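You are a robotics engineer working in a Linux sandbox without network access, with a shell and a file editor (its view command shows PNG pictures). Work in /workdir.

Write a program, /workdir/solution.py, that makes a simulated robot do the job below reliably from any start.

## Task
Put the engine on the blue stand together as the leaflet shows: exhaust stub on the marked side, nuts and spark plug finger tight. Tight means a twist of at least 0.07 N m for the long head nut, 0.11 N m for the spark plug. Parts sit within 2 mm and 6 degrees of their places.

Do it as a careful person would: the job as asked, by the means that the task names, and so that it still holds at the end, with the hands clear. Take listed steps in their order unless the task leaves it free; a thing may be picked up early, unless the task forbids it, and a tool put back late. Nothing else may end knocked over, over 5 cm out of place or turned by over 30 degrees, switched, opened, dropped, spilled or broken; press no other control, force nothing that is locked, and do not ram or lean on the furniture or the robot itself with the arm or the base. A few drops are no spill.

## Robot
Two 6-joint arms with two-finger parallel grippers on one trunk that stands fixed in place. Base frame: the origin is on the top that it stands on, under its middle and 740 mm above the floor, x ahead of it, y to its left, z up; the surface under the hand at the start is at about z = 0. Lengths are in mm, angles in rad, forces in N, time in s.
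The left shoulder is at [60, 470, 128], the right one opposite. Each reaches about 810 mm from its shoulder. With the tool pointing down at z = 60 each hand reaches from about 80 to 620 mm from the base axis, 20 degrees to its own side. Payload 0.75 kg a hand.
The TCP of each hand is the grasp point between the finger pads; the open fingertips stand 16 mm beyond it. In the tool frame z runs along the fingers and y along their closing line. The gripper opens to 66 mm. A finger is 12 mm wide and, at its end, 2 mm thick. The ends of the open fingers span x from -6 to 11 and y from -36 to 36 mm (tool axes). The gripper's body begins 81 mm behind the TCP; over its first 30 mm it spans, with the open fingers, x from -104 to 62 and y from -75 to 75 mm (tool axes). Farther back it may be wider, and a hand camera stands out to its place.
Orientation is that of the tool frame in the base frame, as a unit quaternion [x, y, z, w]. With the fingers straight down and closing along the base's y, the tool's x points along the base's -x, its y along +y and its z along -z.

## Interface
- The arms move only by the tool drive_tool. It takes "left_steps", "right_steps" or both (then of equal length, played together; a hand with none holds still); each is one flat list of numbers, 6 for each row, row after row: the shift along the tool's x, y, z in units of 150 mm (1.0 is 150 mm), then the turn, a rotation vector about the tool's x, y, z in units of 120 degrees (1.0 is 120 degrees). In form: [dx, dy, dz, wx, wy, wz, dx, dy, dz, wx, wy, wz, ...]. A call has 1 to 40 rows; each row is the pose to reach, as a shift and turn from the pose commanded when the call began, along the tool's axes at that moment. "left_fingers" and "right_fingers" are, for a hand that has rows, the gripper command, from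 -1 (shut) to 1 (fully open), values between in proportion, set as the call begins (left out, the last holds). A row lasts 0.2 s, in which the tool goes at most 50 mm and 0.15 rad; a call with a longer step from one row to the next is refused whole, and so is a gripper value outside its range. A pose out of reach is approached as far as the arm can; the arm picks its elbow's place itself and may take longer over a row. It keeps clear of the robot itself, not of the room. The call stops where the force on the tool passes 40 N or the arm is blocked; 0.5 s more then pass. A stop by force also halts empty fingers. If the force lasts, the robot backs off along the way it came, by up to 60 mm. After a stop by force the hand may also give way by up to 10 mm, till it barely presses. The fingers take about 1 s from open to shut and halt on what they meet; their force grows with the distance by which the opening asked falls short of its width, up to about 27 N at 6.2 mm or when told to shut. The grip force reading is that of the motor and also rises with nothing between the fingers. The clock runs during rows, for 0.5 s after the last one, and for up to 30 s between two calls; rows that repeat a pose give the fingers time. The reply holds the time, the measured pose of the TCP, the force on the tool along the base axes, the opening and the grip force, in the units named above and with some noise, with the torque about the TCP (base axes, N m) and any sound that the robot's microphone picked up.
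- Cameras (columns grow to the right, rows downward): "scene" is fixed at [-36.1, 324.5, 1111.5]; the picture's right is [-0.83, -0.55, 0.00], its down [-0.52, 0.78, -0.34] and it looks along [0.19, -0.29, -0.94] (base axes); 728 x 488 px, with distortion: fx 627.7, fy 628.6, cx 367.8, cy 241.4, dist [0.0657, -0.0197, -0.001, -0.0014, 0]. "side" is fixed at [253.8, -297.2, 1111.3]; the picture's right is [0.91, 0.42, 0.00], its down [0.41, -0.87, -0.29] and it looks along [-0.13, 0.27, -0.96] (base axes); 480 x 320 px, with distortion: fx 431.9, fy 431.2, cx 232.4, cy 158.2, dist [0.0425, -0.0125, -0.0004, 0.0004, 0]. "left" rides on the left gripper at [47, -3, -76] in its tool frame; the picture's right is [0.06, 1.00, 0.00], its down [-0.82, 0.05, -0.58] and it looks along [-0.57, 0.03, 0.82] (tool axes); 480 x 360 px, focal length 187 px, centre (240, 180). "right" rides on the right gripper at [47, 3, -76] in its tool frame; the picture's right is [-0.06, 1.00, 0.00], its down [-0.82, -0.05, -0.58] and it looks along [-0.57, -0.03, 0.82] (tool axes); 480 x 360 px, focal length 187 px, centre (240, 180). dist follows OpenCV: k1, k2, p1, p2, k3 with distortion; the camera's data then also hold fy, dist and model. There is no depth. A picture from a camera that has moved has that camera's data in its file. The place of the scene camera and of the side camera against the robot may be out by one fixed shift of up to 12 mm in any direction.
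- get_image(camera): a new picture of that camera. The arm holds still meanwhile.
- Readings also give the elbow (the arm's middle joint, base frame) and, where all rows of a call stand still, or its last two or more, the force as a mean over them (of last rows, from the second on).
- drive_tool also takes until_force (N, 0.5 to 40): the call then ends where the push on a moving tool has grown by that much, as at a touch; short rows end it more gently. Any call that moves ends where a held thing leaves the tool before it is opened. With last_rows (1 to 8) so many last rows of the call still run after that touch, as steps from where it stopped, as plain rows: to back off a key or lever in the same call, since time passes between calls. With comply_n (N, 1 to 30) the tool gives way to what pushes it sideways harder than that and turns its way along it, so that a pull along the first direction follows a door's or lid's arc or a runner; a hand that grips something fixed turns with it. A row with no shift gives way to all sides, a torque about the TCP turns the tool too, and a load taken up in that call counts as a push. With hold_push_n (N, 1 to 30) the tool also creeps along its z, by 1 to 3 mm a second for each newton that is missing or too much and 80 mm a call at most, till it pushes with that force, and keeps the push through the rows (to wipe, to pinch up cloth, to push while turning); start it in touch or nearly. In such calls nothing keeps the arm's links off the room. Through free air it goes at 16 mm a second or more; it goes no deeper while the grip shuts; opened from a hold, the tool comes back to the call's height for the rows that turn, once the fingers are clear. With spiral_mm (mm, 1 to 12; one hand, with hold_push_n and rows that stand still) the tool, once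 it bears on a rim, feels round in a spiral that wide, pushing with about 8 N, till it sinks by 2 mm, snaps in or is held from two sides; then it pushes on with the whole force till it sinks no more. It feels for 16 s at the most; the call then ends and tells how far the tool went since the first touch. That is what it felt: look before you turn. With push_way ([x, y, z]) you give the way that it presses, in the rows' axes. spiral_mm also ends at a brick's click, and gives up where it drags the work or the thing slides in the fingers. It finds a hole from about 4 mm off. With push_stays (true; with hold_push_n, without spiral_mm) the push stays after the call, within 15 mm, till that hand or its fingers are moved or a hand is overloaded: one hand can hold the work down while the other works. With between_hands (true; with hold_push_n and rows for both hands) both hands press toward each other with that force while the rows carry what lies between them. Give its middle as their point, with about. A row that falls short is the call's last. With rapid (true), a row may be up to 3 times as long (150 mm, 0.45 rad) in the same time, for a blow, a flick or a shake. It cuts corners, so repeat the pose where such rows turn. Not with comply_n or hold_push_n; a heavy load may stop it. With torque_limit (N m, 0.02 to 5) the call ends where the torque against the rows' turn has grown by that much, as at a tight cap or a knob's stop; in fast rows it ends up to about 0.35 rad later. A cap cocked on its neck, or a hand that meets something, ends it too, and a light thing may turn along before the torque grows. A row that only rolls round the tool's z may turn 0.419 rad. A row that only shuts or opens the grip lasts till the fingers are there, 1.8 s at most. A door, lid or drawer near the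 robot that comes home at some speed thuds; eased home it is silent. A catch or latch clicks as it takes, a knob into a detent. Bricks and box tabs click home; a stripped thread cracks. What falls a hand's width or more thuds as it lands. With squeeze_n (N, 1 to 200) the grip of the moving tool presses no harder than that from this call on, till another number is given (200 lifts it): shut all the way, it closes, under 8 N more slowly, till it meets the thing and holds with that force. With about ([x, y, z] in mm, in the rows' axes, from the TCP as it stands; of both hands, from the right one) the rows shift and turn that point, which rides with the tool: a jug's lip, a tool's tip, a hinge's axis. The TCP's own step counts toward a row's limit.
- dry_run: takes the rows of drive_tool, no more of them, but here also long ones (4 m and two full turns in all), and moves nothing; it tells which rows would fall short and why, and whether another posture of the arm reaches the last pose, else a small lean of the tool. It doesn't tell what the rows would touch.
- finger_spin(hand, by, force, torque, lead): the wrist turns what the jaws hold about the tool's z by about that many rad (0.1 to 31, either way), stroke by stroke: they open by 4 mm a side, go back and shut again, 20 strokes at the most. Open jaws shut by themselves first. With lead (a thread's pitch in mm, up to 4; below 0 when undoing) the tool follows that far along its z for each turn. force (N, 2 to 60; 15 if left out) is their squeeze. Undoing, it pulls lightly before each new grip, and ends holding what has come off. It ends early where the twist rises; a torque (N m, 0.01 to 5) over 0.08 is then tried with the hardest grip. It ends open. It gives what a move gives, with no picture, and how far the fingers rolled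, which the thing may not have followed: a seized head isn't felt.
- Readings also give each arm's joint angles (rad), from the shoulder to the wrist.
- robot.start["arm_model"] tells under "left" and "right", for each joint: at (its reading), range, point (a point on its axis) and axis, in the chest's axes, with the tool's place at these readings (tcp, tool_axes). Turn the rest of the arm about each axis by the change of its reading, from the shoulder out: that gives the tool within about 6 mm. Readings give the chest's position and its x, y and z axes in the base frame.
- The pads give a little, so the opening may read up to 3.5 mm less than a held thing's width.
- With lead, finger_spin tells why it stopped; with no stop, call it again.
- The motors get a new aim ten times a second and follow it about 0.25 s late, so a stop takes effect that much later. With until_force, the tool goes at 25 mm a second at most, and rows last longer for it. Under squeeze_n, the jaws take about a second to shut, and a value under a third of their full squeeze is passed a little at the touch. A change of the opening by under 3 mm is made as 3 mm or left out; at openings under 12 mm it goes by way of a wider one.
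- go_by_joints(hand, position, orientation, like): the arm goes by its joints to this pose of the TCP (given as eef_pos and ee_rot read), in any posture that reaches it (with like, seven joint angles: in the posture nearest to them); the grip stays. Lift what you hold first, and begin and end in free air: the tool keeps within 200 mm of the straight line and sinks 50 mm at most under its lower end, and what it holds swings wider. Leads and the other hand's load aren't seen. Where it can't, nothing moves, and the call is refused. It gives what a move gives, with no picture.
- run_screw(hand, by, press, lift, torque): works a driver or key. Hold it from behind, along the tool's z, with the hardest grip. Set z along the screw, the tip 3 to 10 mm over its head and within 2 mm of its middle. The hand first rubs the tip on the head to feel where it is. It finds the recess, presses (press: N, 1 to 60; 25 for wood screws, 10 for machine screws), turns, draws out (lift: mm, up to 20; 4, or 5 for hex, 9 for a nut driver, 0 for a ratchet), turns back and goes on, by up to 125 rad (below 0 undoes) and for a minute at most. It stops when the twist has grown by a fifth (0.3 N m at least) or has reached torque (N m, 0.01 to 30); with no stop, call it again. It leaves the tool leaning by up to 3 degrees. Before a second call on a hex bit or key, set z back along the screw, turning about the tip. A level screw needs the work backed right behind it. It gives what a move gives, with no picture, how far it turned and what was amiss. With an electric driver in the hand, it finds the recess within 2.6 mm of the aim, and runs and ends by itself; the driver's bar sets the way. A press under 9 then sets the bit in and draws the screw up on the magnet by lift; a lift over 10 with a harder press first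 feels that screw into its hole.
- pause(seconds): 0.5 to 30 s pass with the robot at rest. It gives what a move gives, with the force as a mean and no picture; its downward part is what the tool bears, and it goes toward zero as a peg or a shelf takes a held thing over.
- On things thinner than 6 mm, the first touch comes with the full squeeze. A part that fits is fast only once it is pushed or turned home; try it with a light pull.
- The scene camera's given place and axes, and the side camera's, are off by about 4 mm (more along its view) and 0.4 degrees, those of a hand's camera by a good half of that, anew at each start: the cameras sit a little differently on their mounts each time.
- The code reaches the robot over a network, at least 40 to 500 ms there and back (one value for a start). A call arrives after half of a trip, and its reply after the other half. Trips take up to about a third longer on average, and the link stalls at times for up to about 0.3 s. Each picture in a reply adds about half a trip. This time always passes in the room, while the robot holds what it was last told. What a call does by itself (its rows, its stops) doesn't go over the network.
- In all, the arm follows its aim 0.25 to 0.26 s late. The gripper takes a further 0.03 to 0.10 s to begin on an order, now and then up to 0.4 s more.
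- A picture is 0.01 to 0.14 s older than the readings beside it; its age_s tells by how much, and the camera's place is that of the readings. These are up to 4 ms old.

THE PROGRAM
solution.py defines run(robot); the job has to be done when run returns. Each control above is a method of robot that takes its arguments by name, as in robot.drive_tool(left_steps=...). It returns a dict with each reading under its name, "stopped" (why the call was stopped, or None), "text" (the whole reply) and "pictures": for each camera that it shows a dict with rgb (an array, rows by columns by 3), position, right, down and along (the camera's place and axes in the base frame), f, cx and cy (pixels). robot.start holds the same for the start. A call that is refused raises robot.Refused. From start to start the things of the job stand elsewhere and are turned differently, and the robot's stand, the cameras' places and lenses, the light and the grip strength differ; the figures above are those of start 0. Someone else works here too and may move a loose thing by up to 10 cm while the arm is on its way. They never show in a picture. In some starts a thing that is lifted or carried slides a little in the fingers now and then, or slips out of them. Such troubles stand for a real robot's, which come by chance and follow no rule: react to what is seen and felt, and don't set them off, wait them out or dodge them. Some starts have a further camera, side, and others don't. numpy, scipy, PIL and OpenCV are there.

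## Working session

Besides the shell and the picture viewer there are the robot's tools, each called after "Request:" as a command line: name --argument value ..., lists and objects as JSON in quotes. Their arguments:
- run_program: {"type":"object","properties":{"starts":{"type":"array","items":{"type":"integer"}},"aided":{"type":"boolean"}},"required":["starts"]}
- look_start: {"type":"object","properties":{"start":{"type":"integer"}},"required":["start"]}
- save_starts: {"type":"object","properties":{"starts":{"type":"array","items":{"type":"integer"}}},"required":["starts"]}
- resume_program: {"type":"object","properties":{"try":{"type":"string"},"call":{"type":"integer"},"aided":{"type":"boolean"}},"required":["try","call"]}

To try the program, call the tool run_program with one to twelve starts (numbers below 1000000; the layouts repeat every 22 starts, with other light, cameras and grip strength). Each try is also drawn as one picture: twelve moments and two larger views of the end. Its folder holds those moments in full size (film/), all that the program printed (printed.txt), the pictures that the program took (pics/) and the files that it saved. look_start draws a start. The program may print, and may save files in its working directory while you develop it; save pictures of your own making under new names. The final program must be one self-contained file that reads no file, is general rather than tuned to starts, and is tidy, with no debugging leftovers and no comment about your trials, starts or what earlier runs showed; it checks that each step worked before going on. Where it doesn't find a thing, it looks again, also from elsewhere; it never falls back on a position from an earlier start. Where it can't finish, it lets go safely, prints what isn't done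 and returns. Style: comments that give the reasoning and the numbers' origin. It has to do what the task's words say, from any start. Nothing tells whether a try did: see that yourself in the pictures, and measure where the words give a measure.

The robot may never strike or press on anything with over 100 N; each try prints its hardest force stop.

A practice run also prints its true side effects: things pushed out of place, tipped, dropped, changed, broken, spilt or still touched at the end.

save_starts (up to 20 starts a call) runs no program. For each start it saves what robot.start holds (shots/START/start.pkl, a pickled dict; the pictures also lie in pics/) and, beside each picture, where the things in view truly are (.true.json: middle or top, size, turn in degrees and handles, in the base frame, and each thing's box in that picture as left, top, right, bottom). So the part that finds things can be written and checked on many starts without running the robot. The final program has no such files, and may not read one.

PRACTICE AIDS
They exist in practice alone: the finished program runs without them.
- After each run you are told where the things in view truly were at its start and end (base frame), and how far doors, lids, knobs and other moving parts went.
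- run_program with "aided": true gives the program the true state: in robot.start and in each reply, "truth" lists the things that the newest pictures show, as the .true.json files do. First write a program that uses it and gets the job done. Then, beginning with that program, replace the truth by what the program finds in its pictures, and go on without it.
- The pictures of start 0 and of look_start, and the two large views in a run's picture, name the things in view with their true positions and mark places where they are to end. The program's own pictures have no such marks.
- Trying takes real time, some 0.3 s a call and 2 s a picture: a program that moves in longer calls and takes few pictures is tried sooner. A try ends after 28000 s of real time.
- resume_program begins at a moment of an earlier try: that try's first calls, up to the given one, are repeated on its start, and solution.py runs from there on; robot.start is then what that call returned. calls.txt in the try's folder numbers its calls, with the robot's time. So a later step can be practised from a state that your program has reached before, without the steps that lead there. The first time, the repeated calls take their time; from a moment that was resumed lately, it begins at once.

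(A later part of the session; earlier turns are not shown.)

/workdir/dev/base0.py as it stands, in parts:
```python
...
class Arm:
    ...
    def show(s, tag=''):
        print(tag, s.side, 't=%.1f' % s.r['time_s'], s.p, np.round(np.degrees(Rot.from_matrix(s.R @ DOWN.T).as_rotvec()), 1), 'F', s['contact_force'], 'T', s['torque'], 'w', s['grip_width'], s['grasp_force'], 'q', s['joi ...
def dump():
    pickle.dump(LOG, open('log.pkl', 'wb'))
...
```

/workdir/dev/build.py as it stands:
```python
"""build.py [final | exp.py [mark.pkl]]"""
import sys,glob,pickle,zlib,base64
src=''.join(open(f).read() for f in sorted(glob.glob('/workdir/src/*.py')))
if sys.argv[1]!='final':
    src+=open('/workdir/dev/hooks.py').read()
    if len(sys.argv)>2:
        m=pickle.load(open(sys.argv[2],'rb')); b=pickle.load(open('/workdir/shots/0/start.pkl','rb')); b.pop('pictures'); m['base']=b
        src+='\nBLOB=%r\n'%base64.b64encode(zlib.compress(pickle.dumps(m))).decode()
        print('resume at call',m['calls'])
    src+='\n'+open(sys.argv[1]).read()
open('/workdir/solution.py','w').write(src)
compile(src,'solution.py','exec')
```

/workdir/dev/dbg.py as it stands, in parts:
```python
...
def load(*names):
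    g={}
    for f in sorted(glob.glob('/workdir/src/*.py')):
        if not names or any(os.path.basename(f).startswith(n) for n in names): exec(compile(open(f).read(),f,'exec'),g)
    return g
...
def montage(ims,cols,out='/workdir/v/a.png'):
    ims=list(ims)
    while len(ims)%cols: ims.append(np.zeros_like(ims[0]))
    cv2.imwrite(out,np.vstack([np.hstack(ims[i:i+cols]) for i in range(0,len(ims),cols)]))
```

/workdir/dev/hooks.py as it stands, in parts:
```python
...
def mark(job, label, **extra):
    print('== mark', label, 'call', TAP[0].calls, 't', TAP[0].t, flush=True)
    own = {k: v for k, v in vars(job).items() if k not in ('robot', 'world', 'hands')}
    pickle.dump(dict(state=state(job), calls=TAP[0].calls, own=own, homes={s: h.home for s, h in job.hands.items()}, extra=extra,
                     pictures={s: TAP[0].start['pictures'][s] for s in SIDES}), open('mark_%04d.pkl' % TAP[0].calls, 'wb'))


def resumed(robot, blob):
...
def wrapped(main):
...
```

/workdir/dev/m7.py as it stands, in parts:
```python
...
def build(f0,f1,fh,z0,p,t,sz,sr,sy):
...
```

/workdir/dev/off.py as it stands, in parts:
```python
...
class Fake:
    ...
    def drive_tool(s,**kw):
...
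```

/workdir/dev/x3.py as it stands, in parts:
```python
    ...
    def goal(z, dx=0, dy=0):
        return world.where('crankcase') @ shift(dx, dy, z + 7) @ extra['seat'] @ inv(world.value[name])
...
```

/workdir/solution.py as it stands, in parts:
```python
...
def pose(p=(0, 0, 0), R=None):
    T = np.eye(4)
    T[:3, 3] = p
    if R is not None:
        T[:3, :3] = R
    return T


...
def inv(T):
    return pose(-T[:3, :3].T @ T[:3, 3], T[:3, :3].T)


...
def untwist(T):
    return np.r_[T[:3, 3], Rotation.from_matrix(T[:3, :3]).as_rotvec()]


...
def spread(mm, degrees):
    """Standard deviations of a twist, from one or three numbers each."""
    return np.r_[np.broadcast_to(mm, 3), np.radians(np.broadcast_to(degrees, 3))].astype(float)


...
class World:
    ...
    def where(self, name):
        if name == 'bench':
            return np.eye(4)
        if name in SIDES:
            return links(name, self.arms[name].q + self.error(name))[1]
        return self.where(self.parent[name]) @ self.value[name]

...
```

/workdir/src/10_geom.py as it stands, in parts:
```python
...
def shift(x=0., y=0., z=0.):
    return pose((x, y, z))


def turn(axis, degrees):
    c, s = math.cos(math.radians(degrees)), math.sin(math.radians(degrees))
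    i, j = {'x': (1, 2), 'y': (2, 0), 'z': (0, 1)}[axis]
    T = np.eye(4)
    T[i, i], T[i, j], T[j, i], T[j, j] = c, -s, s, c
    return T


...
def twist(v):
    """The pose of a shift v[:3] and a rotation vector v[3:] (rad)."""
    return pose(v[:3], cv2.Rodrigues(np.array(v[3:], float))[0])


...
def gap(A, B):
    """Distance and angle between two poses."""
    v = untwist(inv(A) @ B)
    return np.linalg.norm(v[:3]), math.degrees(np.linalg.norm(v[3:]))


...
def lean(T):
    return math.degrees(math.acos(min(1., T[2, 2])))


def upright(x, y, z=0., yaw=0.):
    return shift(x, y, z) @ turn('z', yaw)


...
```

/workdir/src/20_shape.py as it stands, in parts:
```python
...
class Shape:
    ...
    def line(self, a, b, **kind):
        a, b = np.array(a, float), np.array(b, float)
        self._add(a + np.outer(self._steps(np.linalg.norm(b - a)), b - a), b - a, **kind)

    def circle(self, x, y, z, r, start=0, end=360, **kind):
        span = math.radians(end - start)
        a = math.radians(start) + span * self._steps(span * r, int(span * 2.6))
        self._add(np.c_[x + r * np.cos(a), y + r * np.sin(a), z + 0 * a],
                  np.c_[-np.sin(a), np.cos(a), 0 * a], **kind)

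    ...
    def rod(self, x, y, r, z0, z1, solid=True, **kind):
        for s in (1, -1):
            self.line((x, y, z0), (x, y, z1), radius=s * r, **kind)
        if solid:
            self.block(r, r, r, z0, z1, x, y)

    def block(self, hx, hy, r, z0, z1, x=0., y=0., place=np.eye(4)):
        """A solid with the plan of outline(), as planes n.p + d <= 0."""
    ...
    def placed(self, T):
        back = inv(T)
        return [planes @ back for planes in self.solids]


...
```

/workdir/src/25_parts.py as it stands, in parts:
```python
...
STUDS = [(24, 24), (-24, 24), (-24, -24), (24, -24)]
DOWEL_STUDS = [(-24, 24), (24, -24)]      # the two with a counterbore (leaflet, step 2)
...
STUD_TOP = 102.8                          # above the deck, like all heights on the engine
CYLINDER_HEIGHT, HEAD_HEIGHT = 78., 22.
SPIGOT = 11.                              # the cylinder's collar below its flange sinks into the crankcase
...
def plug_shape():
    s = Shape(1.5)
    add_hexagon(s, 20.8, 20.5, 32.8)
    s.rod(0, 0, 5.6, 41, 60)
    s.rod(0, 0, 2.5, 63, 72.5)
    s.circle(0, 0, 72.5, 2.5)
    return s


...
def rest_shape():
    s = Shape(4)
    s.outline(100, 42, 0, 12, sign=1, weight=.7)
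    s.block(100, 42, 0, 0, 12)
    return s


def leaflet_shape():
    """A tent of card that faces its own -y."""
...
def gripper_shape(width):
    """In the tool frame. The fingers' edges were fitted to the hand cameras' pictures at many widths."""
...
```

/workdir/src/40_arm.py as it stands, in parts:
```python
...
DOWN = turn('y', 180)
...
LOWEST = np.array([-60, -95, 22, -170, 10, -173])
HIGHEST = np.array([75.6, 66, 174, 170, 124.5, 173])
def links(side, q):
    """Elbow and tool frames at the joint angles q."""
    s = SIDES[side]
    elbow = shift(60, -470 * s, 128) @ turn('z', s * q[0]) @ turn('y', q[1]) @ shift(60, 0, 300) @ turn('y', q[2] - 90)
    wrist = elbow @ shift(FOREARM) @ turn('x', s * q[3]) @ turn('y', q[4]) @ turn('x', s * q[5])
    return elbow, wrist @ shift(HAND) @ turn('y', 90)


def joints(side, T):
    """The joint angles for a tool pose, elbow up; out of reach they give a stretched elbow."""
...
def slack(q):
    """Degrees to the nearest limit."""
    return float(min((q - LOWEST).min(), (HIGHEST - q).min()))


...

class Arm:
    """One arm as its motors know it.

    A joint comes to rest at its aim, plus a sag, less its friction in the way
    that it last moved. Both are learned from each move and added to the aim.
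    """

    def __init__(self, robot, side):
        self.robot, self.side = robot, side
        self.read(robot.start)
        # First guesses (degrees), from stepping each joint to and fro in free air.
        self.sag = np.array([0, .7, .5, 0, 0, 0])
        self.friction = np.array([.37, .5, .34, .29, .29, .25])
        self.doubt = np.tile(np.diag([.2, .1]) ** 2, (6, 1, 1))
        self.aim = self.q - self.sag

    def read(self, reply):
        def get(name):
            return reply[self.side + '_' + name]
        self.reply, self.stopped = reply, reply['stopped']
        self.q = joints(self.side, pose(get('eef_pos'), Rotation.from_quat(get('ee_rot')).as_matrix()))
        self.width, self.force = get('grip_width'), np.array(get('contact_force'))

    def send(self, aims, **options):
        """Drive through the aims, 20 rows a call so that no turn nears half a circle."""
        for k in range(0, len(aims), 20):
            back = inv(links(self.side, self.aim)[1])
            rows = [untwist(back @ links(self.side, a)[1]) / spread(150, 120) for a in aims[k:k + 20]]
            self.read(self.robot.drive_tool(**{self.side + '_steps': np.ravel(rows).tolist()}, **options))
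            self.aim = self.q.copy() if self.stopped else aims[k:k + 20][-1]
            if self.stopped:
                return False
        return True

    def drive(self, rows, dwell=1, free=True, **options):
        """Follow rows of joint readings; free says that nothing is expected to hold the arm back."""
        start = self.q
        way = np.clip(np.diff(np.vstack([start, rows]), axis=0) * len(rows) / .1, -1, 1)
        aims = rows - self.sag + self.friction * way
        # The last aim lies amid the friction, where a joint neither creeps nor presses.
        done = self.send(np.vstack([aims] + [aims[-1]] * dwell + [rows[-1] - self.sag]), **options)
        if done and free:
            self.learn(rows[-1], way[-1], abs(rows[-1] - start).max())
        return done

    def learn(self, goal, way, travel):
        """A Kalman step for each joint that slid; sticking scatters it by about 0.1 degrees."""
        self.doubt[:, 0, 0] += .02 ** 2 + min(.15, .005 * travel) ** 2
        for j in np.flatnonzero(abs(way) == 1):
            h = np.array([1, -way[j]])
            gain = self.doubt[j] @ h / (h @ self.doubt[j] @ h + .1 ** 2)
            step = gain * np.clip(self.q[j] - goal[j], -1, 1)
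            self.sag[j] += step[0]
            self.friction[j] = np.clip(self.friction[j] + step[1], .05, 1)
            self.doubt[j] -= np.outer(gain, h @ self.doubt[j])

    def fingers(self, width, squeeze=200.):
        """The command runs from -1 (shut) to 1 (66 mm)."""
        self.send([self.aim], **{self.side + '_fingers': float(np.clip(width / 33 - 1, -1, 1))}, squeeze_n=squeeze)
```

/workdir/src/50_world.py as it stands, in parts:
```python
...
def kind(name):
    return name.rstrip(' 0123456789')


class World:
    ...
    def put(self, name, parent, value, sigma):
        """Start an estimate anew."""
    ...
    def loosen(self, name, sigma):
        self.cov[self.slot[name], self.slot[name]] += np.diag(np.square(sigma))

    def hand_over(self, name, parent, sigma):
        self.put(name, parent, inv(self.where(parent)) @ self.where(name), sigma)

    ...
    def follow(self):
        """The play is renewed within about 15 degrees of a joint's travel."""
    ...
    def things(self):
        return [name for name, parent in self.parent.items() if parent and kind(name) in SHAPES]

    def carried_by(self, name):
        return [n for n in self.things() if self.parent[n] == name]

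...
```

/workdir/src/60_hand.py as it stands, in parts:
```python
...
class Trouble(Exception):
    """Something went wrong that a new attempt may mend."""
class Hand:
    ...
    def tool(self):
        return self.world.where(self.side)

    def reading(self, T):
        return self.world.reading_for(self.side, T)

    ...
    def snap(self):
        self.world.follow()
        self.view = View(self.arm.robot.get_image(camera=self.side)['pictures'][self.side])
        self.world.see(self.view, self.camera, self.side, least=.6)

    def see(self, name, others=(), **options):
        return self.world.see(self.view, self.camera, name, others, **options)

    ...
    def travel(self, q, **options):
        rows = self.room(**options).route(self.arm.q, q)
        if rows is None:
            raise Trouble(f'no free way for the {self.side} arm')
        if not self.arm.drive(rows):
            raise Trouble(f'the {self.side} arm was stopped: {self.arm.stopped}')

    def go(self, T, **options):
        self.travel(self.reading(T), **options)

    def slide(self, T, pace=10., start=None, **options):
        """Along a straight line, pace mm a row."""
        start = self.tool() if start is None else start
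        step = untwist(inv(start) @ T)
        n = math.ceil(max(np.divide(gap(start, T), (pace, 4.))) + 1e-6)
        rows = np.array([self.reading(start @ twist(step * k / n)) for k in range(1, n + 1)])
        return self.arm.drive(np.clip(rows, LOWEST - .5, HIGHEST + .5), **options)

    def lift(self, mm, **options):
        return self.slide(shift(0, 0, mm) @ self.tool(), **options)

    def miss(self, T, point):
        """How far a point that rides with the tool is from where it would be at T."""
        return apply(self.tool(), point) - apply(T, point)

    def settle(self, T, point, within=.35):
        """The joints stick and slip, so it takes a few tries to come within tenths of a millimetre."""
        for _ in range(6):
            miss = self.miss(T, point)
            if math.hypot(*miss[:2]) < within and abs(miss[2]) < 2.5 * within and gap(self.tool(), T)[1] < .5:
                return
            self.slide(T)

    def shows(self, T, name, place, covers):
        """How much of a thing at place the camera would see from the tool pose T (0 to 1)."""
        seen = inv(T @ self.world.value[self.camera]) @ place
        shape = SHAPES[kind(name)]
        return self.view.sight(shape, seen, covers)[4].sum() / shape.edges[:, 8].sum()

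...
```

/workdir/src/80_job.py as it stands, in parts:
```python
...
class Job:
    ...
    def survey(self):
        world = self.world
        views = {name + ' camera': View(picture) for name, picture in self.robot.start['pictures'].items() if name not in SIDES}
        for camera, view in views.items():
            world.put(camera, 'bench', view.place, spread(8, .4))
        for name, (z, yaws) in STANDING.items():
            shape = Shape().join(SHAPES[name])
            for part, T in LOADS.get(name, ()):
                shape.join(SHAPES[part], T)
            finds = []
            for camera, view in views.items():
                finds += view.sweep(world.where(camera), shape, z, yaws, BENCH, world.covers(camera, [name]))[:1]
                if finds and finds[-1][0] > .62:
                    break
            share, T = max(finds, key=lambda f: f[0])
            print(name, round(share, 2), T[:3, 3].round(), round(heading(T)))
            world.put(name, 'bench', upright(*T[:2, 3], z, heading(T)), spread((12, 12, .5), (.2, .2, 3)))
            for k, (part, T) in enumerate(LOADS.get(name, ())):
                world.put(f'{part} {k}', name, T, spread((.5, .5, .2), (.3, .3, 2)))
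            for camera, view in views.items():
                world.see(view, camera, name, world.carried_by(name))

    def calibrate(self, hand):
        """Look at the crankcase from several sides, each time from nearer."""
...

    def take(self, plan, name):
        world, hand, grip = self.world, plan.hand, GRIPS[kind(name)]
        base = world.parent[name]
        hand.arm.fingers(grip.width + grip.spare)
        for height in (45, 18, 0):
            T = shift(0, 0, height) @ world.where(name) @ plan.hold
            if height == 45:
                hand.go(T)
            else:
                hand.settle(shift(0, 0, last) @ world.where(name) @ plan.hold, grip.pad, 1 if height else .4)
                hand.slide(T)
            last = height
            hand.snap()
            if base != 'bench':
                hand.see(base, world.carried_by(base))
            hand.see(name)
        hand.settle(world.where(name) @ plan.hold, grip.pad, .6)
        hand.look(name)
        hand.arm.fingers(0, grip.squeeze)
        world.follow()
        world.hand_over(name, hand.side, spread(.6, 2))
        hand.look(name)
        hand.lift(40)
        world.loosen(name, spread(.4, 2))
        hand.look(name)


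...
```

```bash
cd /workdir; cat > dev/x2.py <<'E'
def main(robot):
    job, extra = resumed(robot, BLOB)
    hand = job.hands['right']; arm = hand.arm
    T0 = upright(215, 0, 255, -80) @ turn('y', 25) @ DOWN
    print(slack(hand.reading(T0)), hand.reading(T0))
    hand.go(T0)
    q0 = arm.q.copy(); base = arm.aim.copy(); out = []
    def rec(tag):
        out.append((tag, arm.aim - base, arm.q - q0, np.degrees(np.delete(arm.reply['right_joint angles'], 2)) - q0))
    a = 0.
    for step, n in ((.06, 20), (-.06, 40), (.06, 36)):
        for k in range(n):
            a += step
            arm.send([base + a]); rec('stair')
    rng = np.random.default_rng(0)
    for k in range(50):
        mid = arm.q - arm.sag
        lead = mid + rng.uniform(.2, 1, 6) * np.array([.9, 1.2, .9, .7, .7, .7]) * -np.sign(arm.q - q0 + rng.normal(0, .3, 6))
        before = arm.q.copy()
        arm.send([lead, mid]); out.append(('pulse', lead - mid, arm.q - before, mid - base))
    pickle.dump(out, open('out.pkl', 'wb'))
run = wrapped(main)
E
python3 dev/build.py dev/x2.py runs/010_start22/mark_0016.pkl
```

```text
resume at call 16
```

Request:
resume_program --try "010_start22" --call 16

```text
start 22: the program ran to its end; ended at 225 s after 147 calls; force stops 0; side effects: none; picture: runs/013_start22/film.png
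truly, at the start (base frame, mm): dowel sleeve middle [44.0, -169.0, 20.0], turned -70.0 degrees; dowel sleeve middle [61.0, -216.0, 20.0], turned -70.0 degrees; base gasket middle [99.0, 252.0, 22.0], turned -100.0 degrees; cylinder middle [280.0, 133.0, 39.0], turned -79.0 degrees; head gasket middle [80.0, 149.0, 22.0], turned -100.0 degrees; cylinder head middle [206.0, 376.0, 11.0], turned -98.0 degrees; head washer middle [91.0, -152.0, 22.0], turned -70.0 degrees; head washer middle [108.0, -199.0, 22.0], turned -70.0 degrees; head washer middle [125.0, -246.0, 22.0], turned -70.0 degrees; head washer middle [141.0, -293.0, 22.0], turned -70.0 degrees; long head nut middle [138.0, -135.0, 22.0], turned -70.0 degrees; long head nut middle [155.0, -182.0, 22.0], turned -70.0 degrees; long head nut middle [172.0, -229.0, 22.0], turned -70.0 degrees; long head nut middle [188.0, -277.0, 22.0], turned -70.0 degrees; spark plug middle [89.0, -296.0, 52.0], turned -70.0 degrees; engine parts board middle [121.0, -221.0, 14.0], turned -70.0 degrees
truly, at the end (base frame, mm): dowel sleeve middle [44.0, -169.0, 20.0], turned -70.0 degrees; dowel sleeve middle [61.0, -216.0, 20.0], turned -70.0 degrees; base gasket middle [99.0, 252.0, 22.0], turned -100.0 degrees; cylinder middle [280.0, 133.0, 39.0], turned -79.0 degrees; head gasket middle [80.0, 149.0, 22.0], turned -100.0 degrees; cylinder head middle [206.0, 376.0, 11.0], turned -98.0 degrees; head washer middle [91.0, -152.0, 22.0], turned -70.0 degrees; head washer middle [108.0, -199.0, 22.0], turned -70.0 degrees; head washer middle [125.0, -246.0, 22.0], turned -70.0 degrees; head washer middle [141.0, -293.0, 22.0], turned -70.0 degrees; long head nut middle [138.0, -135.0, 22.0], turned -70.0 degrees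; long head nut middle [155.0, -182.0, 22.0], turned -70.0 degrees; long head nut middle [172.0, -229.0, 22.0], turned -70.0 degrees; long head nut middle [188.0, -277.0, 22.0], turned -70.0 degrees; spark plug middle [89.0, -296.0, 52.0], turned -70.0 degrees; engine parts board middle [121.0, -221.0, 14.0], turned -70.0 degrees
9.435184017717035 [ 66.16  12.11  72.36  16.58  72.61 142.62]
   #17 t76 r n8 by [-17.45  12.95   9.64] miss [1.35 0.75 1.16] dq [-0.11 -0.01 -0.1   0.04 -0.28  0.09] F [0.7 2.7 0.8]
calls 163 robot s 224.7 real s 119 cpu 1
```

```bash
cd /workdir/dev; cat > a4.py <<'E'
import pickle,numpy as np,cv2,sys
o=pickle.load(open('/workdir/runs/013_start22/out.pkl','rb'))
def plot(xs,ys,line,ys2=None,R=1.4):
    im=np.full((320,320,3),255,np.uint8); f=lambda x,y:(int(160+x/R*160),int(160-y/R*160))
    for g in np.arange(-1.25,1.3,.25): cv2.line(im,f(g,-2),f(g,2),(225,)*3 if g else (150,)*3); cv2.line(im,f(-2,g),f(2,g),(225,)*3 if g else (150,)*3)
    for Y,c in((ys2,(0,160,0)),(ys,(0,0,200))):
        if Y is None: continue
        for i in range(len(xs)):
            cv2.circle(im,f(xs[i],Y[i]),2,c,-1)
            if line and i: cv2.line(im,f(xs[i-1],Y[i-1]),f(xs[i],Y[i]),c)
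    return im
S=np.array([r[1:] for r in o if r[0]=='stair']); P=np.array([r[1:] for r in o if r[0]=='pulse'])
cv2.imwrite('../v/a.png',np.vstack([np.hstack([plot(S[:,0,j],S[:,1,j],1,S[:,2,j]) for j in range(6)]),np.hstack([plot(P[:,0,j],P[:,1,j],0) for j in range(6)])]))
E
python3 a4.py
```

```text
(no output)
```

View /workdir/v/a.png

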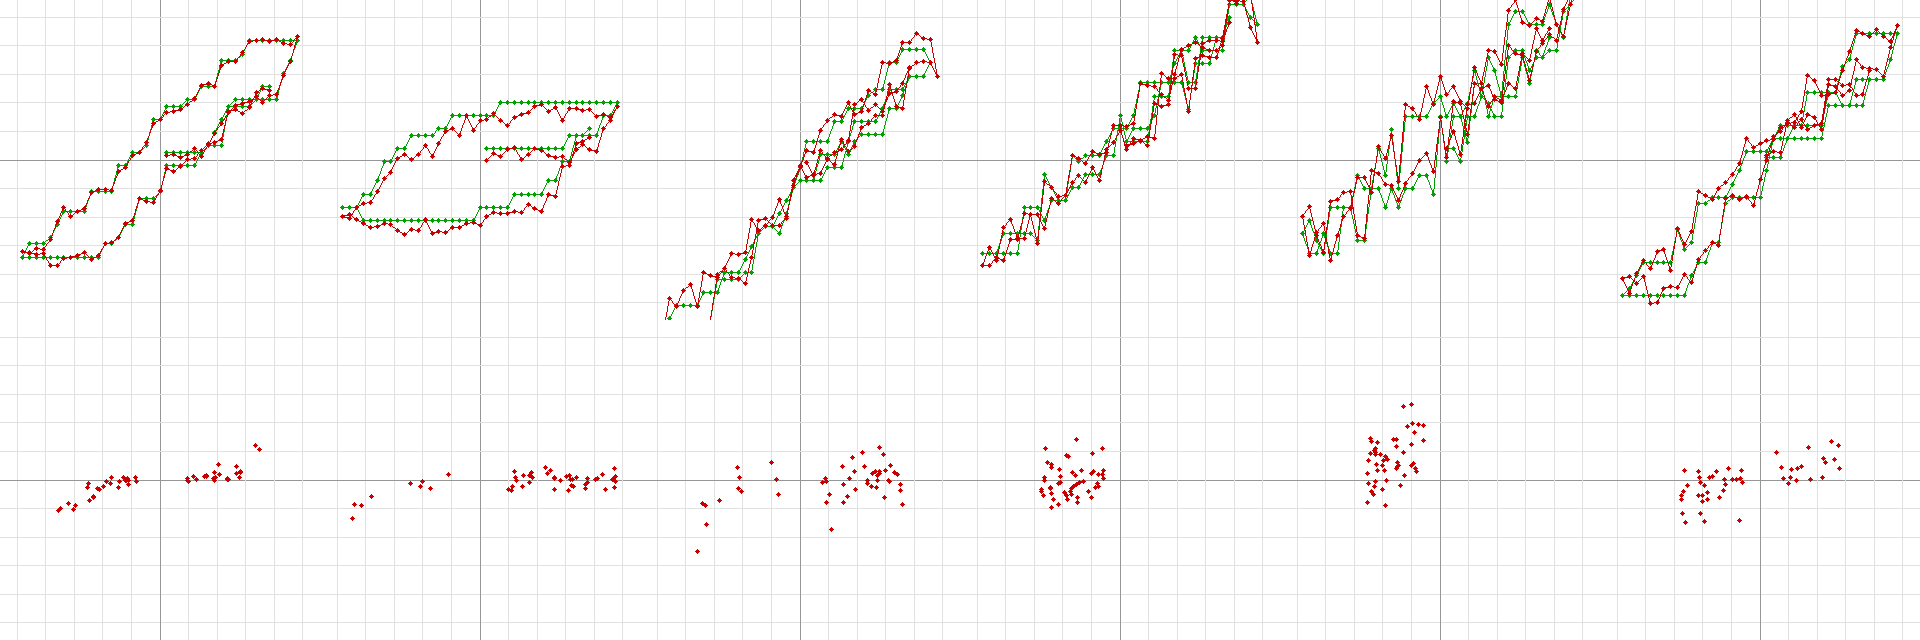

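```bash
cd /workdir
python3 - <<'E'
import re
p='/workdir/src/40_arm.py'; s=open(p).read()
i=s.index('class Arm:')
s=s[:i]+'''class Arm:
    """One arm as its motors know it.

    A joint comes to rest at its aim, plus a sag, less its friction in the way
    that it last moved. Both are learned from each move and added to the aim.
    """

    # How the joints scatter about that from call to call (degrees), from stepping them to and fro.
    SCATTER = np.array([.07, .1, .16, .13, .17, .13])

    def __init__(self, robot, side):
        self.robot, self.side = robot, side
        self.read(robot.start)
        self.sag = np.array([0, .7, .5, 0, 0, 0])
        self.friction = np.array([.3, .55, .2, .1, .1, .12])
        self.doubt = np.tile(np.diag([.2, .1]) ** 2, (6, 1, 1))
        self.aim, self.way = self.q - self.sag, np.zeros(6)

    def read(self, reply):
        def get(name):
            return reply[self.side + '_' + name]
        self.reply, self.stopped = reply, reply['stopped']
        self.q = joints(self.side, pose(get('eef_pos'), Rotation.from_quat(get('ee_rot')).as_matrix()))
        self.width, self.force = get('grip_width'), np.array(get('contact_force'))

    def send(self, aims, **options):
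        """Drive through the aims, 20 rows a call so that no turn nears half a circle."""
        for k in range(0, len(aims), 20):
            back = inv(links(self.side, self.aim)[1])
            rows = [untwist(back @ links(self.side, a)[1]) / spread(150, 120) for a in aims[k:k + 20]]
            self.read(self.robot.drive_tool(**{self.side + '_steps': np.ravel(rows).tolist()}, **options))
            self.aim = self.q.copy() if self.stopped else aims[k:k + 20][-1]
            if self.stopped:
                return False
        return True

    def drive(self, rows, dwell=1, free=True, **options):
        """Follow rows of joint readings; free says that nothing is expected to hold the arm back."""
        start, passed, aims = self.q, self.q, []
        for row in rows:
            # A joint changes its way once it has to go back by more than the readings' grain.
            moves = abs(row - passed) > .05
            self.way = np.where(moves, np.sign(row - passed), self.way)
            passed = np.where(moves, row, passed)
            aims.append(row - self.sag + self.friction * self.way)
        done = self.send(np.array(aims + aims[-1:] * dwell), **options)
        if done and free:
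            self.learn(rows[-1], abs(rows[-1] - start).max())
        return done

    def learn(self, goal, travel):
        """A Kalman step for each joint; sag and friction change with the posture."""
        self.doubt += np.diag([.025 ** 2 + min(.2, .006 * travel) ** 2, min(.05, .002 * travel) ** 2])
        for j in range(6):
            h = np.array([1, -self.way[j]])
            gain = self.doubt[j] @ h / (h @ self.doubt[j] @ h + self.SCATTER[j] ** 2)
            step = gain * np.clip(self.q[j] - goal[j], -1, 1)
            self.sag[j] += step[0]
            self.friction[j] = np.clip(self.friction[j] + step[1], 0, 1.2)
            self.doubt[j] -= np.outer(gain, h @ self.doubt[j])

    def fingers(self, width, squeeze=200.):
        """The command runs from -1 (shut) to 1 (66 mm)."""
        self.send([self.aim], **{self.side + '_fingers': float(np.clip(width / 33 - 1, -1, 1))}, squeeze_n=squeeze)
'''
open(p,'w').write(s)
E
cd dev; BOX='(170,20,330,180)' RAW=only python3 - <<'E'
from dbg import *
LG=pickle.load(open('/workdir/runs/007_start22/log.pkl','rb'))
ims=[]
for i in (32,33,34,35):
    sd=LG[i][1]; ims.append(cv2.resize(LG[i][3]['pictures'][sd]['rgb'][:180,60:420,::-1],None,fx=2.6,fy=2.6,interpolation=cv2.INTER_CUBIC))
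montage(ims,2)
E
```

```text
(no output)
```

View /workdir/v/a.png

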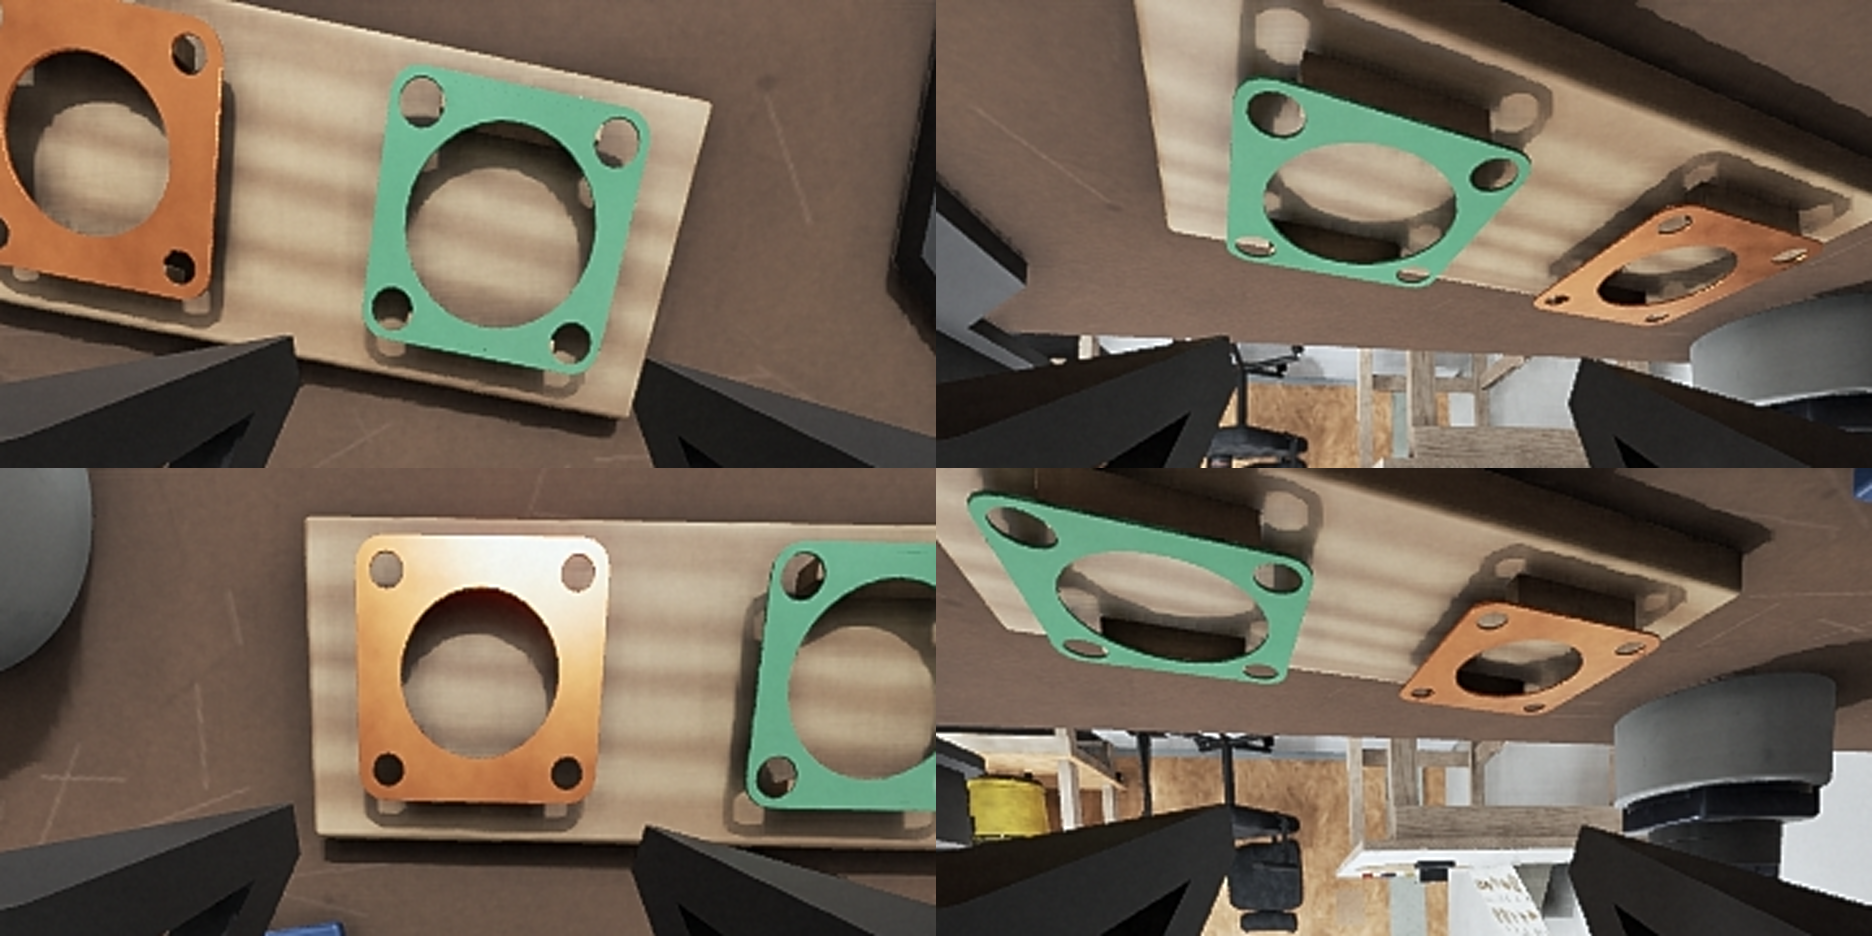

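```bash
cd /workdir; python3 - <<'E'
p='/workdir/src/25_parts.py'; s=open(p).read()
s=s.replace("""    s.block(100, 42, 0, 0, 12)
    return s
""","""    s.block(100, 42, 0, 0, 12)
    for x, y in itertools.product((-52, 52), (-28, 28)):
        s.block(20, 3, 0, 12, 20.7, x, y)
    return s
""")
s=s.replace("""    s.rod(0, 0, 5.6, 41, 60)
""","""    s.rod(0, 0, 6.9, 1, 12)
    s.block(9, 9, 9, 12.4, 20.5)
    s.rod(0, 0, 5.6, 41, 60)
""")
open(p,'w').write(s)
p='/workdir/src/60_hand.py'; s=open(p).read()
i=s.index('    def settle('); j=s.index('    def shows(')
s=s[:i]+s[j:]
s=s.replace('''    def slide(self, T, pace=10., start=None, **options):
        """Along a straight line, pace mm a row."""
        start = self.tool() if start is None else start
        step = untwist(inv(start) @ T)
        n = math.ceil(max(np.divide(gap(start, T), (pace, 4.))) + 1e-6)
        rows = np.array([self.reading(start @ twist(step * k / n)) for k in range(1, n + 1)])
        return self.arm.drive(np.clip(rows, LOWEST - .5, HIGHEST + .5), **options)
''','''    def follow(self, poses, **options):
        rows = np.array([self.reading(T) for T in poses])
        return self.arm.drive(np.clip(rows, LOWEST - .5, HIGHEST + .5), **options)

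    def slide(self, T, pace=10., **options):
        """Along a straight line, pace mm a row."""
        start = self.tool()
        step = untwist(inv(start) @ T)
        n = math.ceil(max(np.divide(gap(start, T), (pace, 4.))) + 1e-6)
        return self.follow([start @ twist(step * k / n) for k in range(1, n + 1)], **options)

    def sink(self, T, heights, **options):
        """Straight down the line over T; the first row puts the tool on that line."""
        return self.follow([shift(0, 0, h) @ T for h in heights], **options)
''')
open(p,'w').write(s)
E
cat > src/70_grips.py <<'E'


# ------------------------------------------------------------------ grips

@dataclasses.dataclass
class Grip:
    """How a part is pinched. The tool may tilt about the closing line without spoiling the pinch."""
    spot: tuple                    # the middle of the pinch, in the part's frame turned by one of the yaws
    width: float
    yaws: range                    # of the closing line, from the part's y
    period: int                    # the part fits its place again after this turn
    spare: float = 10.             # the fingers open this much wider
    squeeze: float = 200.
    pad: tuple = (4.5, 0, 13.5)    # the point of the pads that meets the spot: 2.5 mm in from the tips
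    tilts: range = range(-45, 41, 5)

    def at(self, yaw, tilt):
        """The tool's pose in the part's frame."""
        return turn('z', yaw) @ shift(*self.spot) @ turn('y', tilt) @ DOWN @ shift(*np.negative(self.pad))


GRIPS = {
    'dowel': Grip((0, 0, 10), 9.4, range(0, 360, 15), 15),
    'base gasket': Grip((0, 28.05, .5), 7.9, range(90, 360, 180), 90),
    'cylinder': Grip((0, 33, 70), 26, range(0, 360, 180), 360, spare=12),
    'head gasket': Grip((0, 26.25, .5), 11.5, range(90, 360, 180), 90),
    'head': Grip((0, 0, 18.5), 51.8, range(90, 360, 180), 180, spare=3),
    'washer': Grip((0, 0, 1), 14.1, range(0, 360, 15), 15),
    'nut': Grip((0, 0, 10), 11, range(30, 360, 60), 15, pad=(1.5, 0, 11)),
    'plug': Grip((0, 0, 26), 20.8, range(30, 360, 60), 15, pad=(0, 0, 11)),
}


@dataclasses.dataclass
class Seat:
    """Where a kind of part belongs on the crankcase, and how far over that it first meets the engine."""
    kind: str
    place: np.ndarray
    entry: float

    @property
    def hover(self):
        """The rise from which it can be carried in over the studs."""
        return STUD_TOP + 18 - self.place[2, 3]


@dataclasses.dataclass
class Plan:
    hand: Hand
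    hold: np.ndarray    # the tool in the part's frame
    place: np.ndarray   # the part in the crankcase's frame
    drop: float         # how far over its seat the part has to be let go
    merit: float


def plan_for(hand, name, seat):
    """The best way for one hand to bring a part to a seat, or None."""
    world, grip = hand.world, GRIPS[kind(name)]
    part, engine = world.where(name), world.where('crankcase')
    room = hand.room(grip.width + grip.spare, skip=[name])
    fingers = gripper_shape(grip.width).placed(inv(world.value[hand.camera]))
    known = {}

    def ease(T, heights):
        """At most 1: the least of the joints' slack and the clearance along a rise, each by its due."""
        qs = [hand.reading(shift(0, 0, h) @ T) for h in heights]
        worst = min(1., min(map(slack, qs)) / 3)
        return worst if worst < 0 else min(worst, min(map(room.at, qs)) / 3 - .3)

    def placing(T):
        key = T.round(1).tobytes()
        if key not in known:
            drop = seat.entry - 4
            merit = ease(T, (seat.hover, seat.entry, drop))
            while merit > 0 and drop > 0 and ease(T, [max(0, drop - 2)]) > .25:
                drop = max(0, drop - 2)
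            if merit > 0:
                known[key] = merit + hand.shows(shift(0, 0, seat.entry) @ T, 'crankcase', engine, fingers) - drop / 50, drop
        return known.setdefault(key, (-9, 0))

    plans = []
    for yaw, tilt in itertools.product(grip.yaws, grip.tilts):
        hold = grip.at(yaw, tilt)
        taking = ease(part @ hold, (0, 15, 45))
        for spin in range(0, 360, grip.period) if taking > 0 else ():
            merit, drop = placing(engine @ seat.place @ turn('z', spin) @ hold)
            plans.append(Plan(hand, hold, seat.place @ turn('z', spin), drop, merit + taking - abs(tilt) / 60))
    return max((p for p in plans if p.merit > -5), key=lambda p: p.merit, default=None)


def seat_at(part, x, y, z, entry=STUD_TOP, yaw=0):
    return Seat(part, upright(x, y, z, yaw), entry - z)


CYLINDER_TOP = 1 - SPIGOT + CYLINDER_HEIGHT      # each gasket is 1 mm thick
HEAD_TOP = CYLINDER_TOP + 1 + HEAD_HEIGHT
# The leaflet's order. Turned by -90 degrees, the cylinder has its stub over the mark.
SEATS = ([seat_at('dowel', x, y, -6.5) for x, y in DOWEL_STUDS]
         + [seat_at('base gasket', 0, 0, 0), seat_at('cylinder', 0, 0, 1 - SPIGOT, STUD_TOP - SPIGOT, -90),
            seat_at('head gasket', 0, 0, CYLINDER_TOP), seat_at('head', 0, 0, CYLINDER_TOP + 1, yaw=-90)]
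         + [seat_at('washer', x, y, HEAD_TOP) for x, y in STUDS]
         + [seat_at('nut', x, y, HEAD_TOP + 2) for x, y in STUDS]
         + [seat_at('plug', 0, 0, HEAD_TOP - 12.4, HEAD_TOP)])
E
python3 - <<'E'
p='/workdir/src/80_job.py'; s=open(p).read()
i=s.index('    def take(')
s=s[:i]+'''    def spare(self, part):
        """The parts of a kind that aren't on the engine yet."""
        return [n for n in self.world.things() if kind(n) == part and self.world.parent[n] != 'crankcase']

    def landmarks(self):
        return ['crankcase'] + [n for n in self.world.carried_by('crankcase') if n in ('cylinder', 'head')]

    def use(self, hand):
        """Clear the other arm away."""
        for other in self.hands.values():
            if other is not hand and abs(other.arm.q - other.home).max() > 5:
                other.travel(other.home)

    def choose(self, seat):
        plans = [(plan_for(hand, name, seat), name) for hand in self.hands.values() for name in self.spare(seat.kind)]
        plans = [p for p in plans if p[0]]
        if not plans:
            raise Trouble(f'no hand reaches both the {seat.kind} and its place')
        return max(plans, key=lambda p: p[0].merit)

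    def take(self, plan, name):
        world, hand, grip = self.world, plan.hand, GRIPS[kind(name)]
        base = world.parent[name]

        def look():
            hand.snap()
            if base != 'bench':
                hand.see(base, world.carried_by(base))
            return hand.see(name)

        hand.arm.fingers(grip.width + grip.spare)
        hand.go(shift(0, 0, 45) @ world.where(name) @ plan.hold)
        look()
        hand.slide(shift(0, 0, 18) @ world.where(name) @ plan.hold)
        look()
        hand.sink(world.where(name) @ plan.hold, np.linspace(16, 0, 6))
        look()
        if np.linalg.norm(hand.miss(world.where(name) @ plan.hold, grip.pad)) > 1:
            hand.slide(world.where(name) @ plan.hold)
        hand.arm.fingers(0, grip.squeeze)
        world.follow()
        world.hand_over(name, hand.side, spread(.8, 2))
        look()
        hand.lift(40)
        world.loosen(name, spread(.4, 2))
        hand.look(name)

    def offset(self, plan, name):
        """A part's pose in the frame of its place."""
        return inv(self.world.where('crankcase') @ plan.place) @ self.world.where(name)

    def goal(self, plan, name):
        """The tool's pose that seats what it holds."""
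        return self.world.where('crankcase') @ plan.place @ inv(self.world.value[name])

    def watch(self, hand, name, mm=.3, degrees=1.5):
        self.world.loosen(name, spread(mm, degrees))
        return hand.look(*self.landmarks(), name)[-1]

    def set_on(self, plan, name, seat):
        """Bring the held part over its seat and down through the entry."""
        hand = plan.hand
        hand.go(shift(0, 0, seat.hover) @ self.goal(plan, name))
        self.watch(hand, name, 1, 3)
        hand.slide(shift(0, 0, seat.entry + 10) @ self.goal(plan, name))
        for attempt in range(6):
            hand.sink(self.goal(plan, name), seat.entry + np.linspace(9, 3.5, 3))
            self.watch(hand, name)
            print('over', self.offset(plan, name)[:3, 3], lean(self.offset(plan, name)))
            hand.sink(self.goal(plan, name), seat.entry + np.array([3, 2.3, 1.6, .9, .2, -.5, -1.2, -2, -3, -4.5, -6]), free=False)
            self.watch(hand, name, .5, 3)
            print('after', self.offset(plan, name)[:3, 3] - (0, 0, seat.entry), lean(self.offset(plan, name)), hand.arm.force)
            if self.offset(plan, name)[2, 3] < seat.entry - 2.5:
                return
            hand.lift(10, free=False)
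        raise Trouble(f'the {seat.kind} did not go on')

    def lower(self, plan, name):
        hand = plan.hand
        while (height := self.offset(plan, name)[2, 3]) > plan.drop + 1.5:
            aim = max(plan.drop, height - 30)
            hand.sink(self.goal(plan, name), np.linspace(height, aim, 2 + int((height - aim) / 5))[1:], free=False)
            self.watch(hand, name)
            print('lower', aim, self.offset(plan, name)[:3, 3], lean(self.offset(plan, name)), hand.arm.force)
            if self.offset(plan, name)[2, 3] > height - 1:
                break

    def let_go(self, plan, name, seat):
        world, hand, grip = self.world, plan.hand, GRIPS[kind(name)]
        hand.arm.fingers(grip.width + grip.spare)
        world.put(name, 'crankcase', plan.place, spread((.5, .5, 1.5), 1))
        hand.look(*self.landmarks(), name)
        print('let go', self.offset(plan, name)[:3, 3], lean(self.offset(plan, name)))
        hand.lift(seat.hover - plan.drop)
        hand.look(*self.landmarks(), name)
        print('clear', self.offset(plan, name)[:3, 3], lean(self.offset(plan, name)))


def run(robot):
    job = Job(robot)
    job.survey()
'''
s=s.replace("world.put(f'{part} {k}', name, T,","world.put(f'{part} {k}' if name == 'board' else part, name, T,")
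open(p,'w').write(s)
E
cat > dev/x1.py <<'E'
def main(robot):
    job = Job(robot)
    job.survey()
    for side in ('left', 'right'):
        hand = job.hands[side]
        job.use(hand)
        job.calibrate(hand)
    for seat in SEATS[:3]:
        mark(job, seat.kind)
        plan, name = job.choose(seat)
        print('plan', name, plan.hand.side, plan.drop, plan.merit, lean(plan.hold @ DOWN), plan.hold[2, 0])
        job.use(plan.hand)
        job.take(plan, name)
        mark(job, 'taken', plan=(plan.hand.side, plan.hold, plan.place, plan.drop), name=name)
        job.set_on(plan, name, seat)
        job.lower(plan, name)
        job.let_go(plan, name, seat)
    mark(job, 'end')
run = wrapped(main)
E
python3 dev/build.py dev/x1.py; cd dev; python3 off.py 0 | cut -c1-200 | tail -n +20 | grep -v '^   #'
```

```text
== mark dowel call 15 t 0.0
plan dowel 1 right 57.3 0.6074323716109171 25.000000000000004 -0.42261826174069955
== mark taken call 27 t 0.0
over [  0.44   0.02 112.87] 0.0076368929771221975
after [ 0.37  0.02 -5.97] 0.003715568566989687 [-0.5  0.5  0.2]
lower 73.33242148844104 [ 0.28  0.02 73.36] 0.0036855750964093024 [-0.5  0.5  0.2]
lower 57.3 [ 0.2   0.01 56.97] 0.037644043240995864 [-0.5  0.5  0.2]
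let go [0. 0. 0.] 0.0
clear [0. 0. 0.] 0.0
== mark dowel call 42 t 0.0
plan dowel 0 right 3.299999999999997 1.8916146135803835 35.00000000000002 -0.5735764363510462
== mark taken call 53 t 0.0
over [  0.32  -0.15 112.8 ] 0.0020397113421144063
after [ 0.29 -0.15 -5.99] 0.004919363440714008 [-0.5  0.5  0.2]
lower 73.30538926635458 [ 0.2  -0.11 73.26] 0.006959361058311333 [-0.5  0.5  0.2]
lower 43.25984222604055 [ 0.12 -0.07 43.21] 0.006844607958771172 [-0.5  0.5  0.2]
lower 13.214245689034215 [ 0.03 -0.03 13.17] 0.006714178987589569 [-0.5  0.5  0.2]
lower 3.299999999999997 [ 0.01 -0.02  3.25] 0.006668614611977051 [-0.5  0.5  0.2]
let go [0. 0. 0.] 0.0
clear [0. 0. 0.] 0.0
== mark base gasket call 72 t 0.0
plan base gasket left 58.8 0.5038342664406283 29.999999999999964 0.49999999999999983
== mark taken call 85 t 0.0
over [ -0.14  -0.3  106.25] 0.004679402975362396
after [-0.13 -0.27 -6.04] 0.0030759236955835464 [-1.1 -0.3 -0.2]
lower 66.76451371843632 [-0.09 -0.19 66.73] 0.003095459939856474 [-1.1 -0.3 -0.2]
lower 58.8 [-0.08 -0.16 58.76] 0.003101794555276668 [-1.1 -0.3 -0.2]
let go [0. 0. 0.] 0.0
clear [0. 0. 0.] 0.0
== mark end call 101 t 0.0
calls 101 robot s 0.0 real s 160 cpu 160
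```

Request:
run_program --starts '[22]'

```text
start 22: the program ran to its end; ended at 85 s after 19 calls; force stops 0; side effects: none; picture: runs/014_start22/film.png
truly, at the start (base frame, mm): dowel sleeve middle [44.0, -169.0, 20.0], turned -70.0 degrees; dowel sleeve middle [61.0, -216.0, 20.0], turned -70.0 degrees; base gasket middle [99.0, 252.0, 22.0], turned -100.0 degrees; cylinder middle [280.0, 133.0, 39.0], turned -79.0 degrees; head gasket middle [80.0, 149.0, 22.0], turned -100.0 degrees; cylinder head middle [206.0, 376.0, 11.0], turned -98.0 degrees; head washer middle [91.0, -152.0, 22.0], turned -70.0 degrees; head washer middle [108.0, -199.0, 22.0], turned -70.0 degrees; head washer middle [125.0, -246.0, 22.0], turned -70.0 degrees; head washer middle [141.0, -293.0, 22.0], turned -70.0 degrees; long head nut middle [138.0, -135.0, 22.0], turned -70.0 degrees; long head nut middle [155.0, -182.0, 22.0], turned -70.0 degrees; long head nut middle [172.0, -229.0, 22.0], turned -70.0 degrees; long head nut middle [188.0, -277.0, 22.0], turned -70.0 degrees; spark plug middle [89.0, -296.0, 52.0], turned -70.0 degrees; engine parts board middle [121.0, -221.0, 14.0], turned -70.0 degrees
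truly, at the end (base frame, mm): dowel sleeve middle [44.0, -169.0, 20.0], turned -70.0 degrees; dowel sleeve middle [61.0, -216.0, 20.0], turned -70.0 degrees; base gasket middle [99.0, 252.0, 22.0], turned -100.0 degrees; cylinder middle [280.0, 133.0, 39.0], turned -79.0 degrees; head gasket middle [80.0, 149.0, 22.0], turned -100.0 degrees; cylinder head middle [206.0, 376.0, 11.0], turned -98.0 degrees; head washer middle [91.0, -152.0, 22.0], turned -70.0 degrees; head washer middle [108.0, -199.0, 22.0], turned -70.0 degrees; head washer middle [125.0, -246.0, 22.0], turned -70.0 degrees; head washer middle [141.0, -293.0, 22.0], turned -70.0 degrees; long head nut middle [138.0, -135.0, 22.0], turned -70.0 degrees; long head nut middle [155.0, -182.0, 22.0], turned -70.0 degrees; long head nut middle [172.0, -229.0, 22.0], turned -70.0 degrees; long head nut middle [188.0, -277.0, 22.0], turned -70.0 degrees; spark plug middle [89.0, -296.0, 52.0], turned -70.0 degrees; engine parts board middle [121.0, -221.0, 14.0], turned -70.0 degrees
-1.53] miss [-1.4  -0.85 -2.87] dq [-0.03  0.27  0.26  0.64 -0.03  0.16] F [-2.7  6.3 -3.6]
   #7 see l crankcase 0.82 moved [-0.32  0.03 -0.26  0.06  0.07  0.03]
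   #9 t54 l n32 by [ 92.1 450.2  91.8] miss [-0.4 -0.7  1.5] dq [ 0.36 -0.45  0.08 -0.26 -0.43 -0.54] F [ 1.5 -0.4  2.3]
   #10 t59 r n18 by [-59.94 304.54 -16.92] miss [-0.26  1.86 -5.68] dq [ 0.12  0.36  0.54 -0.04 -0.19  0.06] F [-1.9 -5.4 -2.9]
   #11 see r crankcase 0.77 moved [-16.79  13.53   6.61   2.75   0.8    2.97]
   #12 t64 r n9 by [ 16.07  12.29 -48.94] miss [ 3.33  0.11 -4.16] dq [-0.29  0.52 -0.08 -0.08  0.08  0.12] F [4.3 5.7 3.1]
   #13 see r crankcase 0.76 moved [ 1.27  0.71 -0.39  0.4  -0.09 -0.23]
   #15 t73 r n32 by [ -2.29  -5.58 -31.73] miss [ 0.49 -0.42  0.53] dq [-0.09 -0.14  0.14  0.04 -0.11 -0.56] F [3.  2.8 1.1]
   #16 see r crankcase 0.84 moved [-0.37  1.04  0.13  0.23 -0.04 -0.12]
== mark dowel call 16 t 72.8
plan dowel 1 right 57.3 0.7367574679021527 25.000000000000004 -0.42261826174069955
   #17 t77 r fingers 19.4 -> 19.7 force 0.0 moved [-0.4 -0.  -0.8]
   #19 drive_tool: {} stopped in row 11 (right hand): the arm was blocked (upper arm on something outside); the commanded pose is now the measured one | time_s: 84.6 right joints allow a turn about the tool's z of: [4.014, -2.094] the right upper arm leant on something, up to 35 N hardest press of base, trunk or arm so far: 35 N stops so far: 1 stopped in row 11 (right hand): the arm was blocked (upper arm on something outside); the commanded pose is now the measured one
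   #19 t85 r n35 by [-170.73 -204.3  -167.16] miss [ 15.93  26.3  121.66] dq [ -1.34  -3.4  -22.56  -8.11  23.54  32.77] F [ 0.1 -0.9 -1.1]
Traceback (most recent call last):
  File "solution.py", line 1347, in run
    main(TAP[0])
    ~~~~^^^^^^^^
  File "solution.py", line 1367, in main
    job.take(plan, name)
    ~~~~~~~~^^^^^^^^^^^^
  File "solution.py", line 1177, in take
    hand.go(shift(0, 0, 45) @ world.where(name) @ plan.hold)
    ~~~~~~~^^^^^^^^^^^^^^^^^^^^^^^^^^^^^^^^^^^^^^^^^^^^^^^^^
  File "solution.py", line 954, in go
    self.travel(self.reading(T), **options)
    ~~~~~~~~~~~^^^^^^^^^^^^^^^^^^^^^^^^^^^^
  File "solution.py", line 951, in travel
    raise Trouble(f'the {self.side} arm was stopped: {self.arm.stopped}')
<run_path>.Trouble: the right arm was stopped: stopped in row 11 (right hand): the arm was blocked (upper arm on something outside); the commanded pose is now the measured one

calls 19 robot s 84.6 real s 139 cpu 65
```

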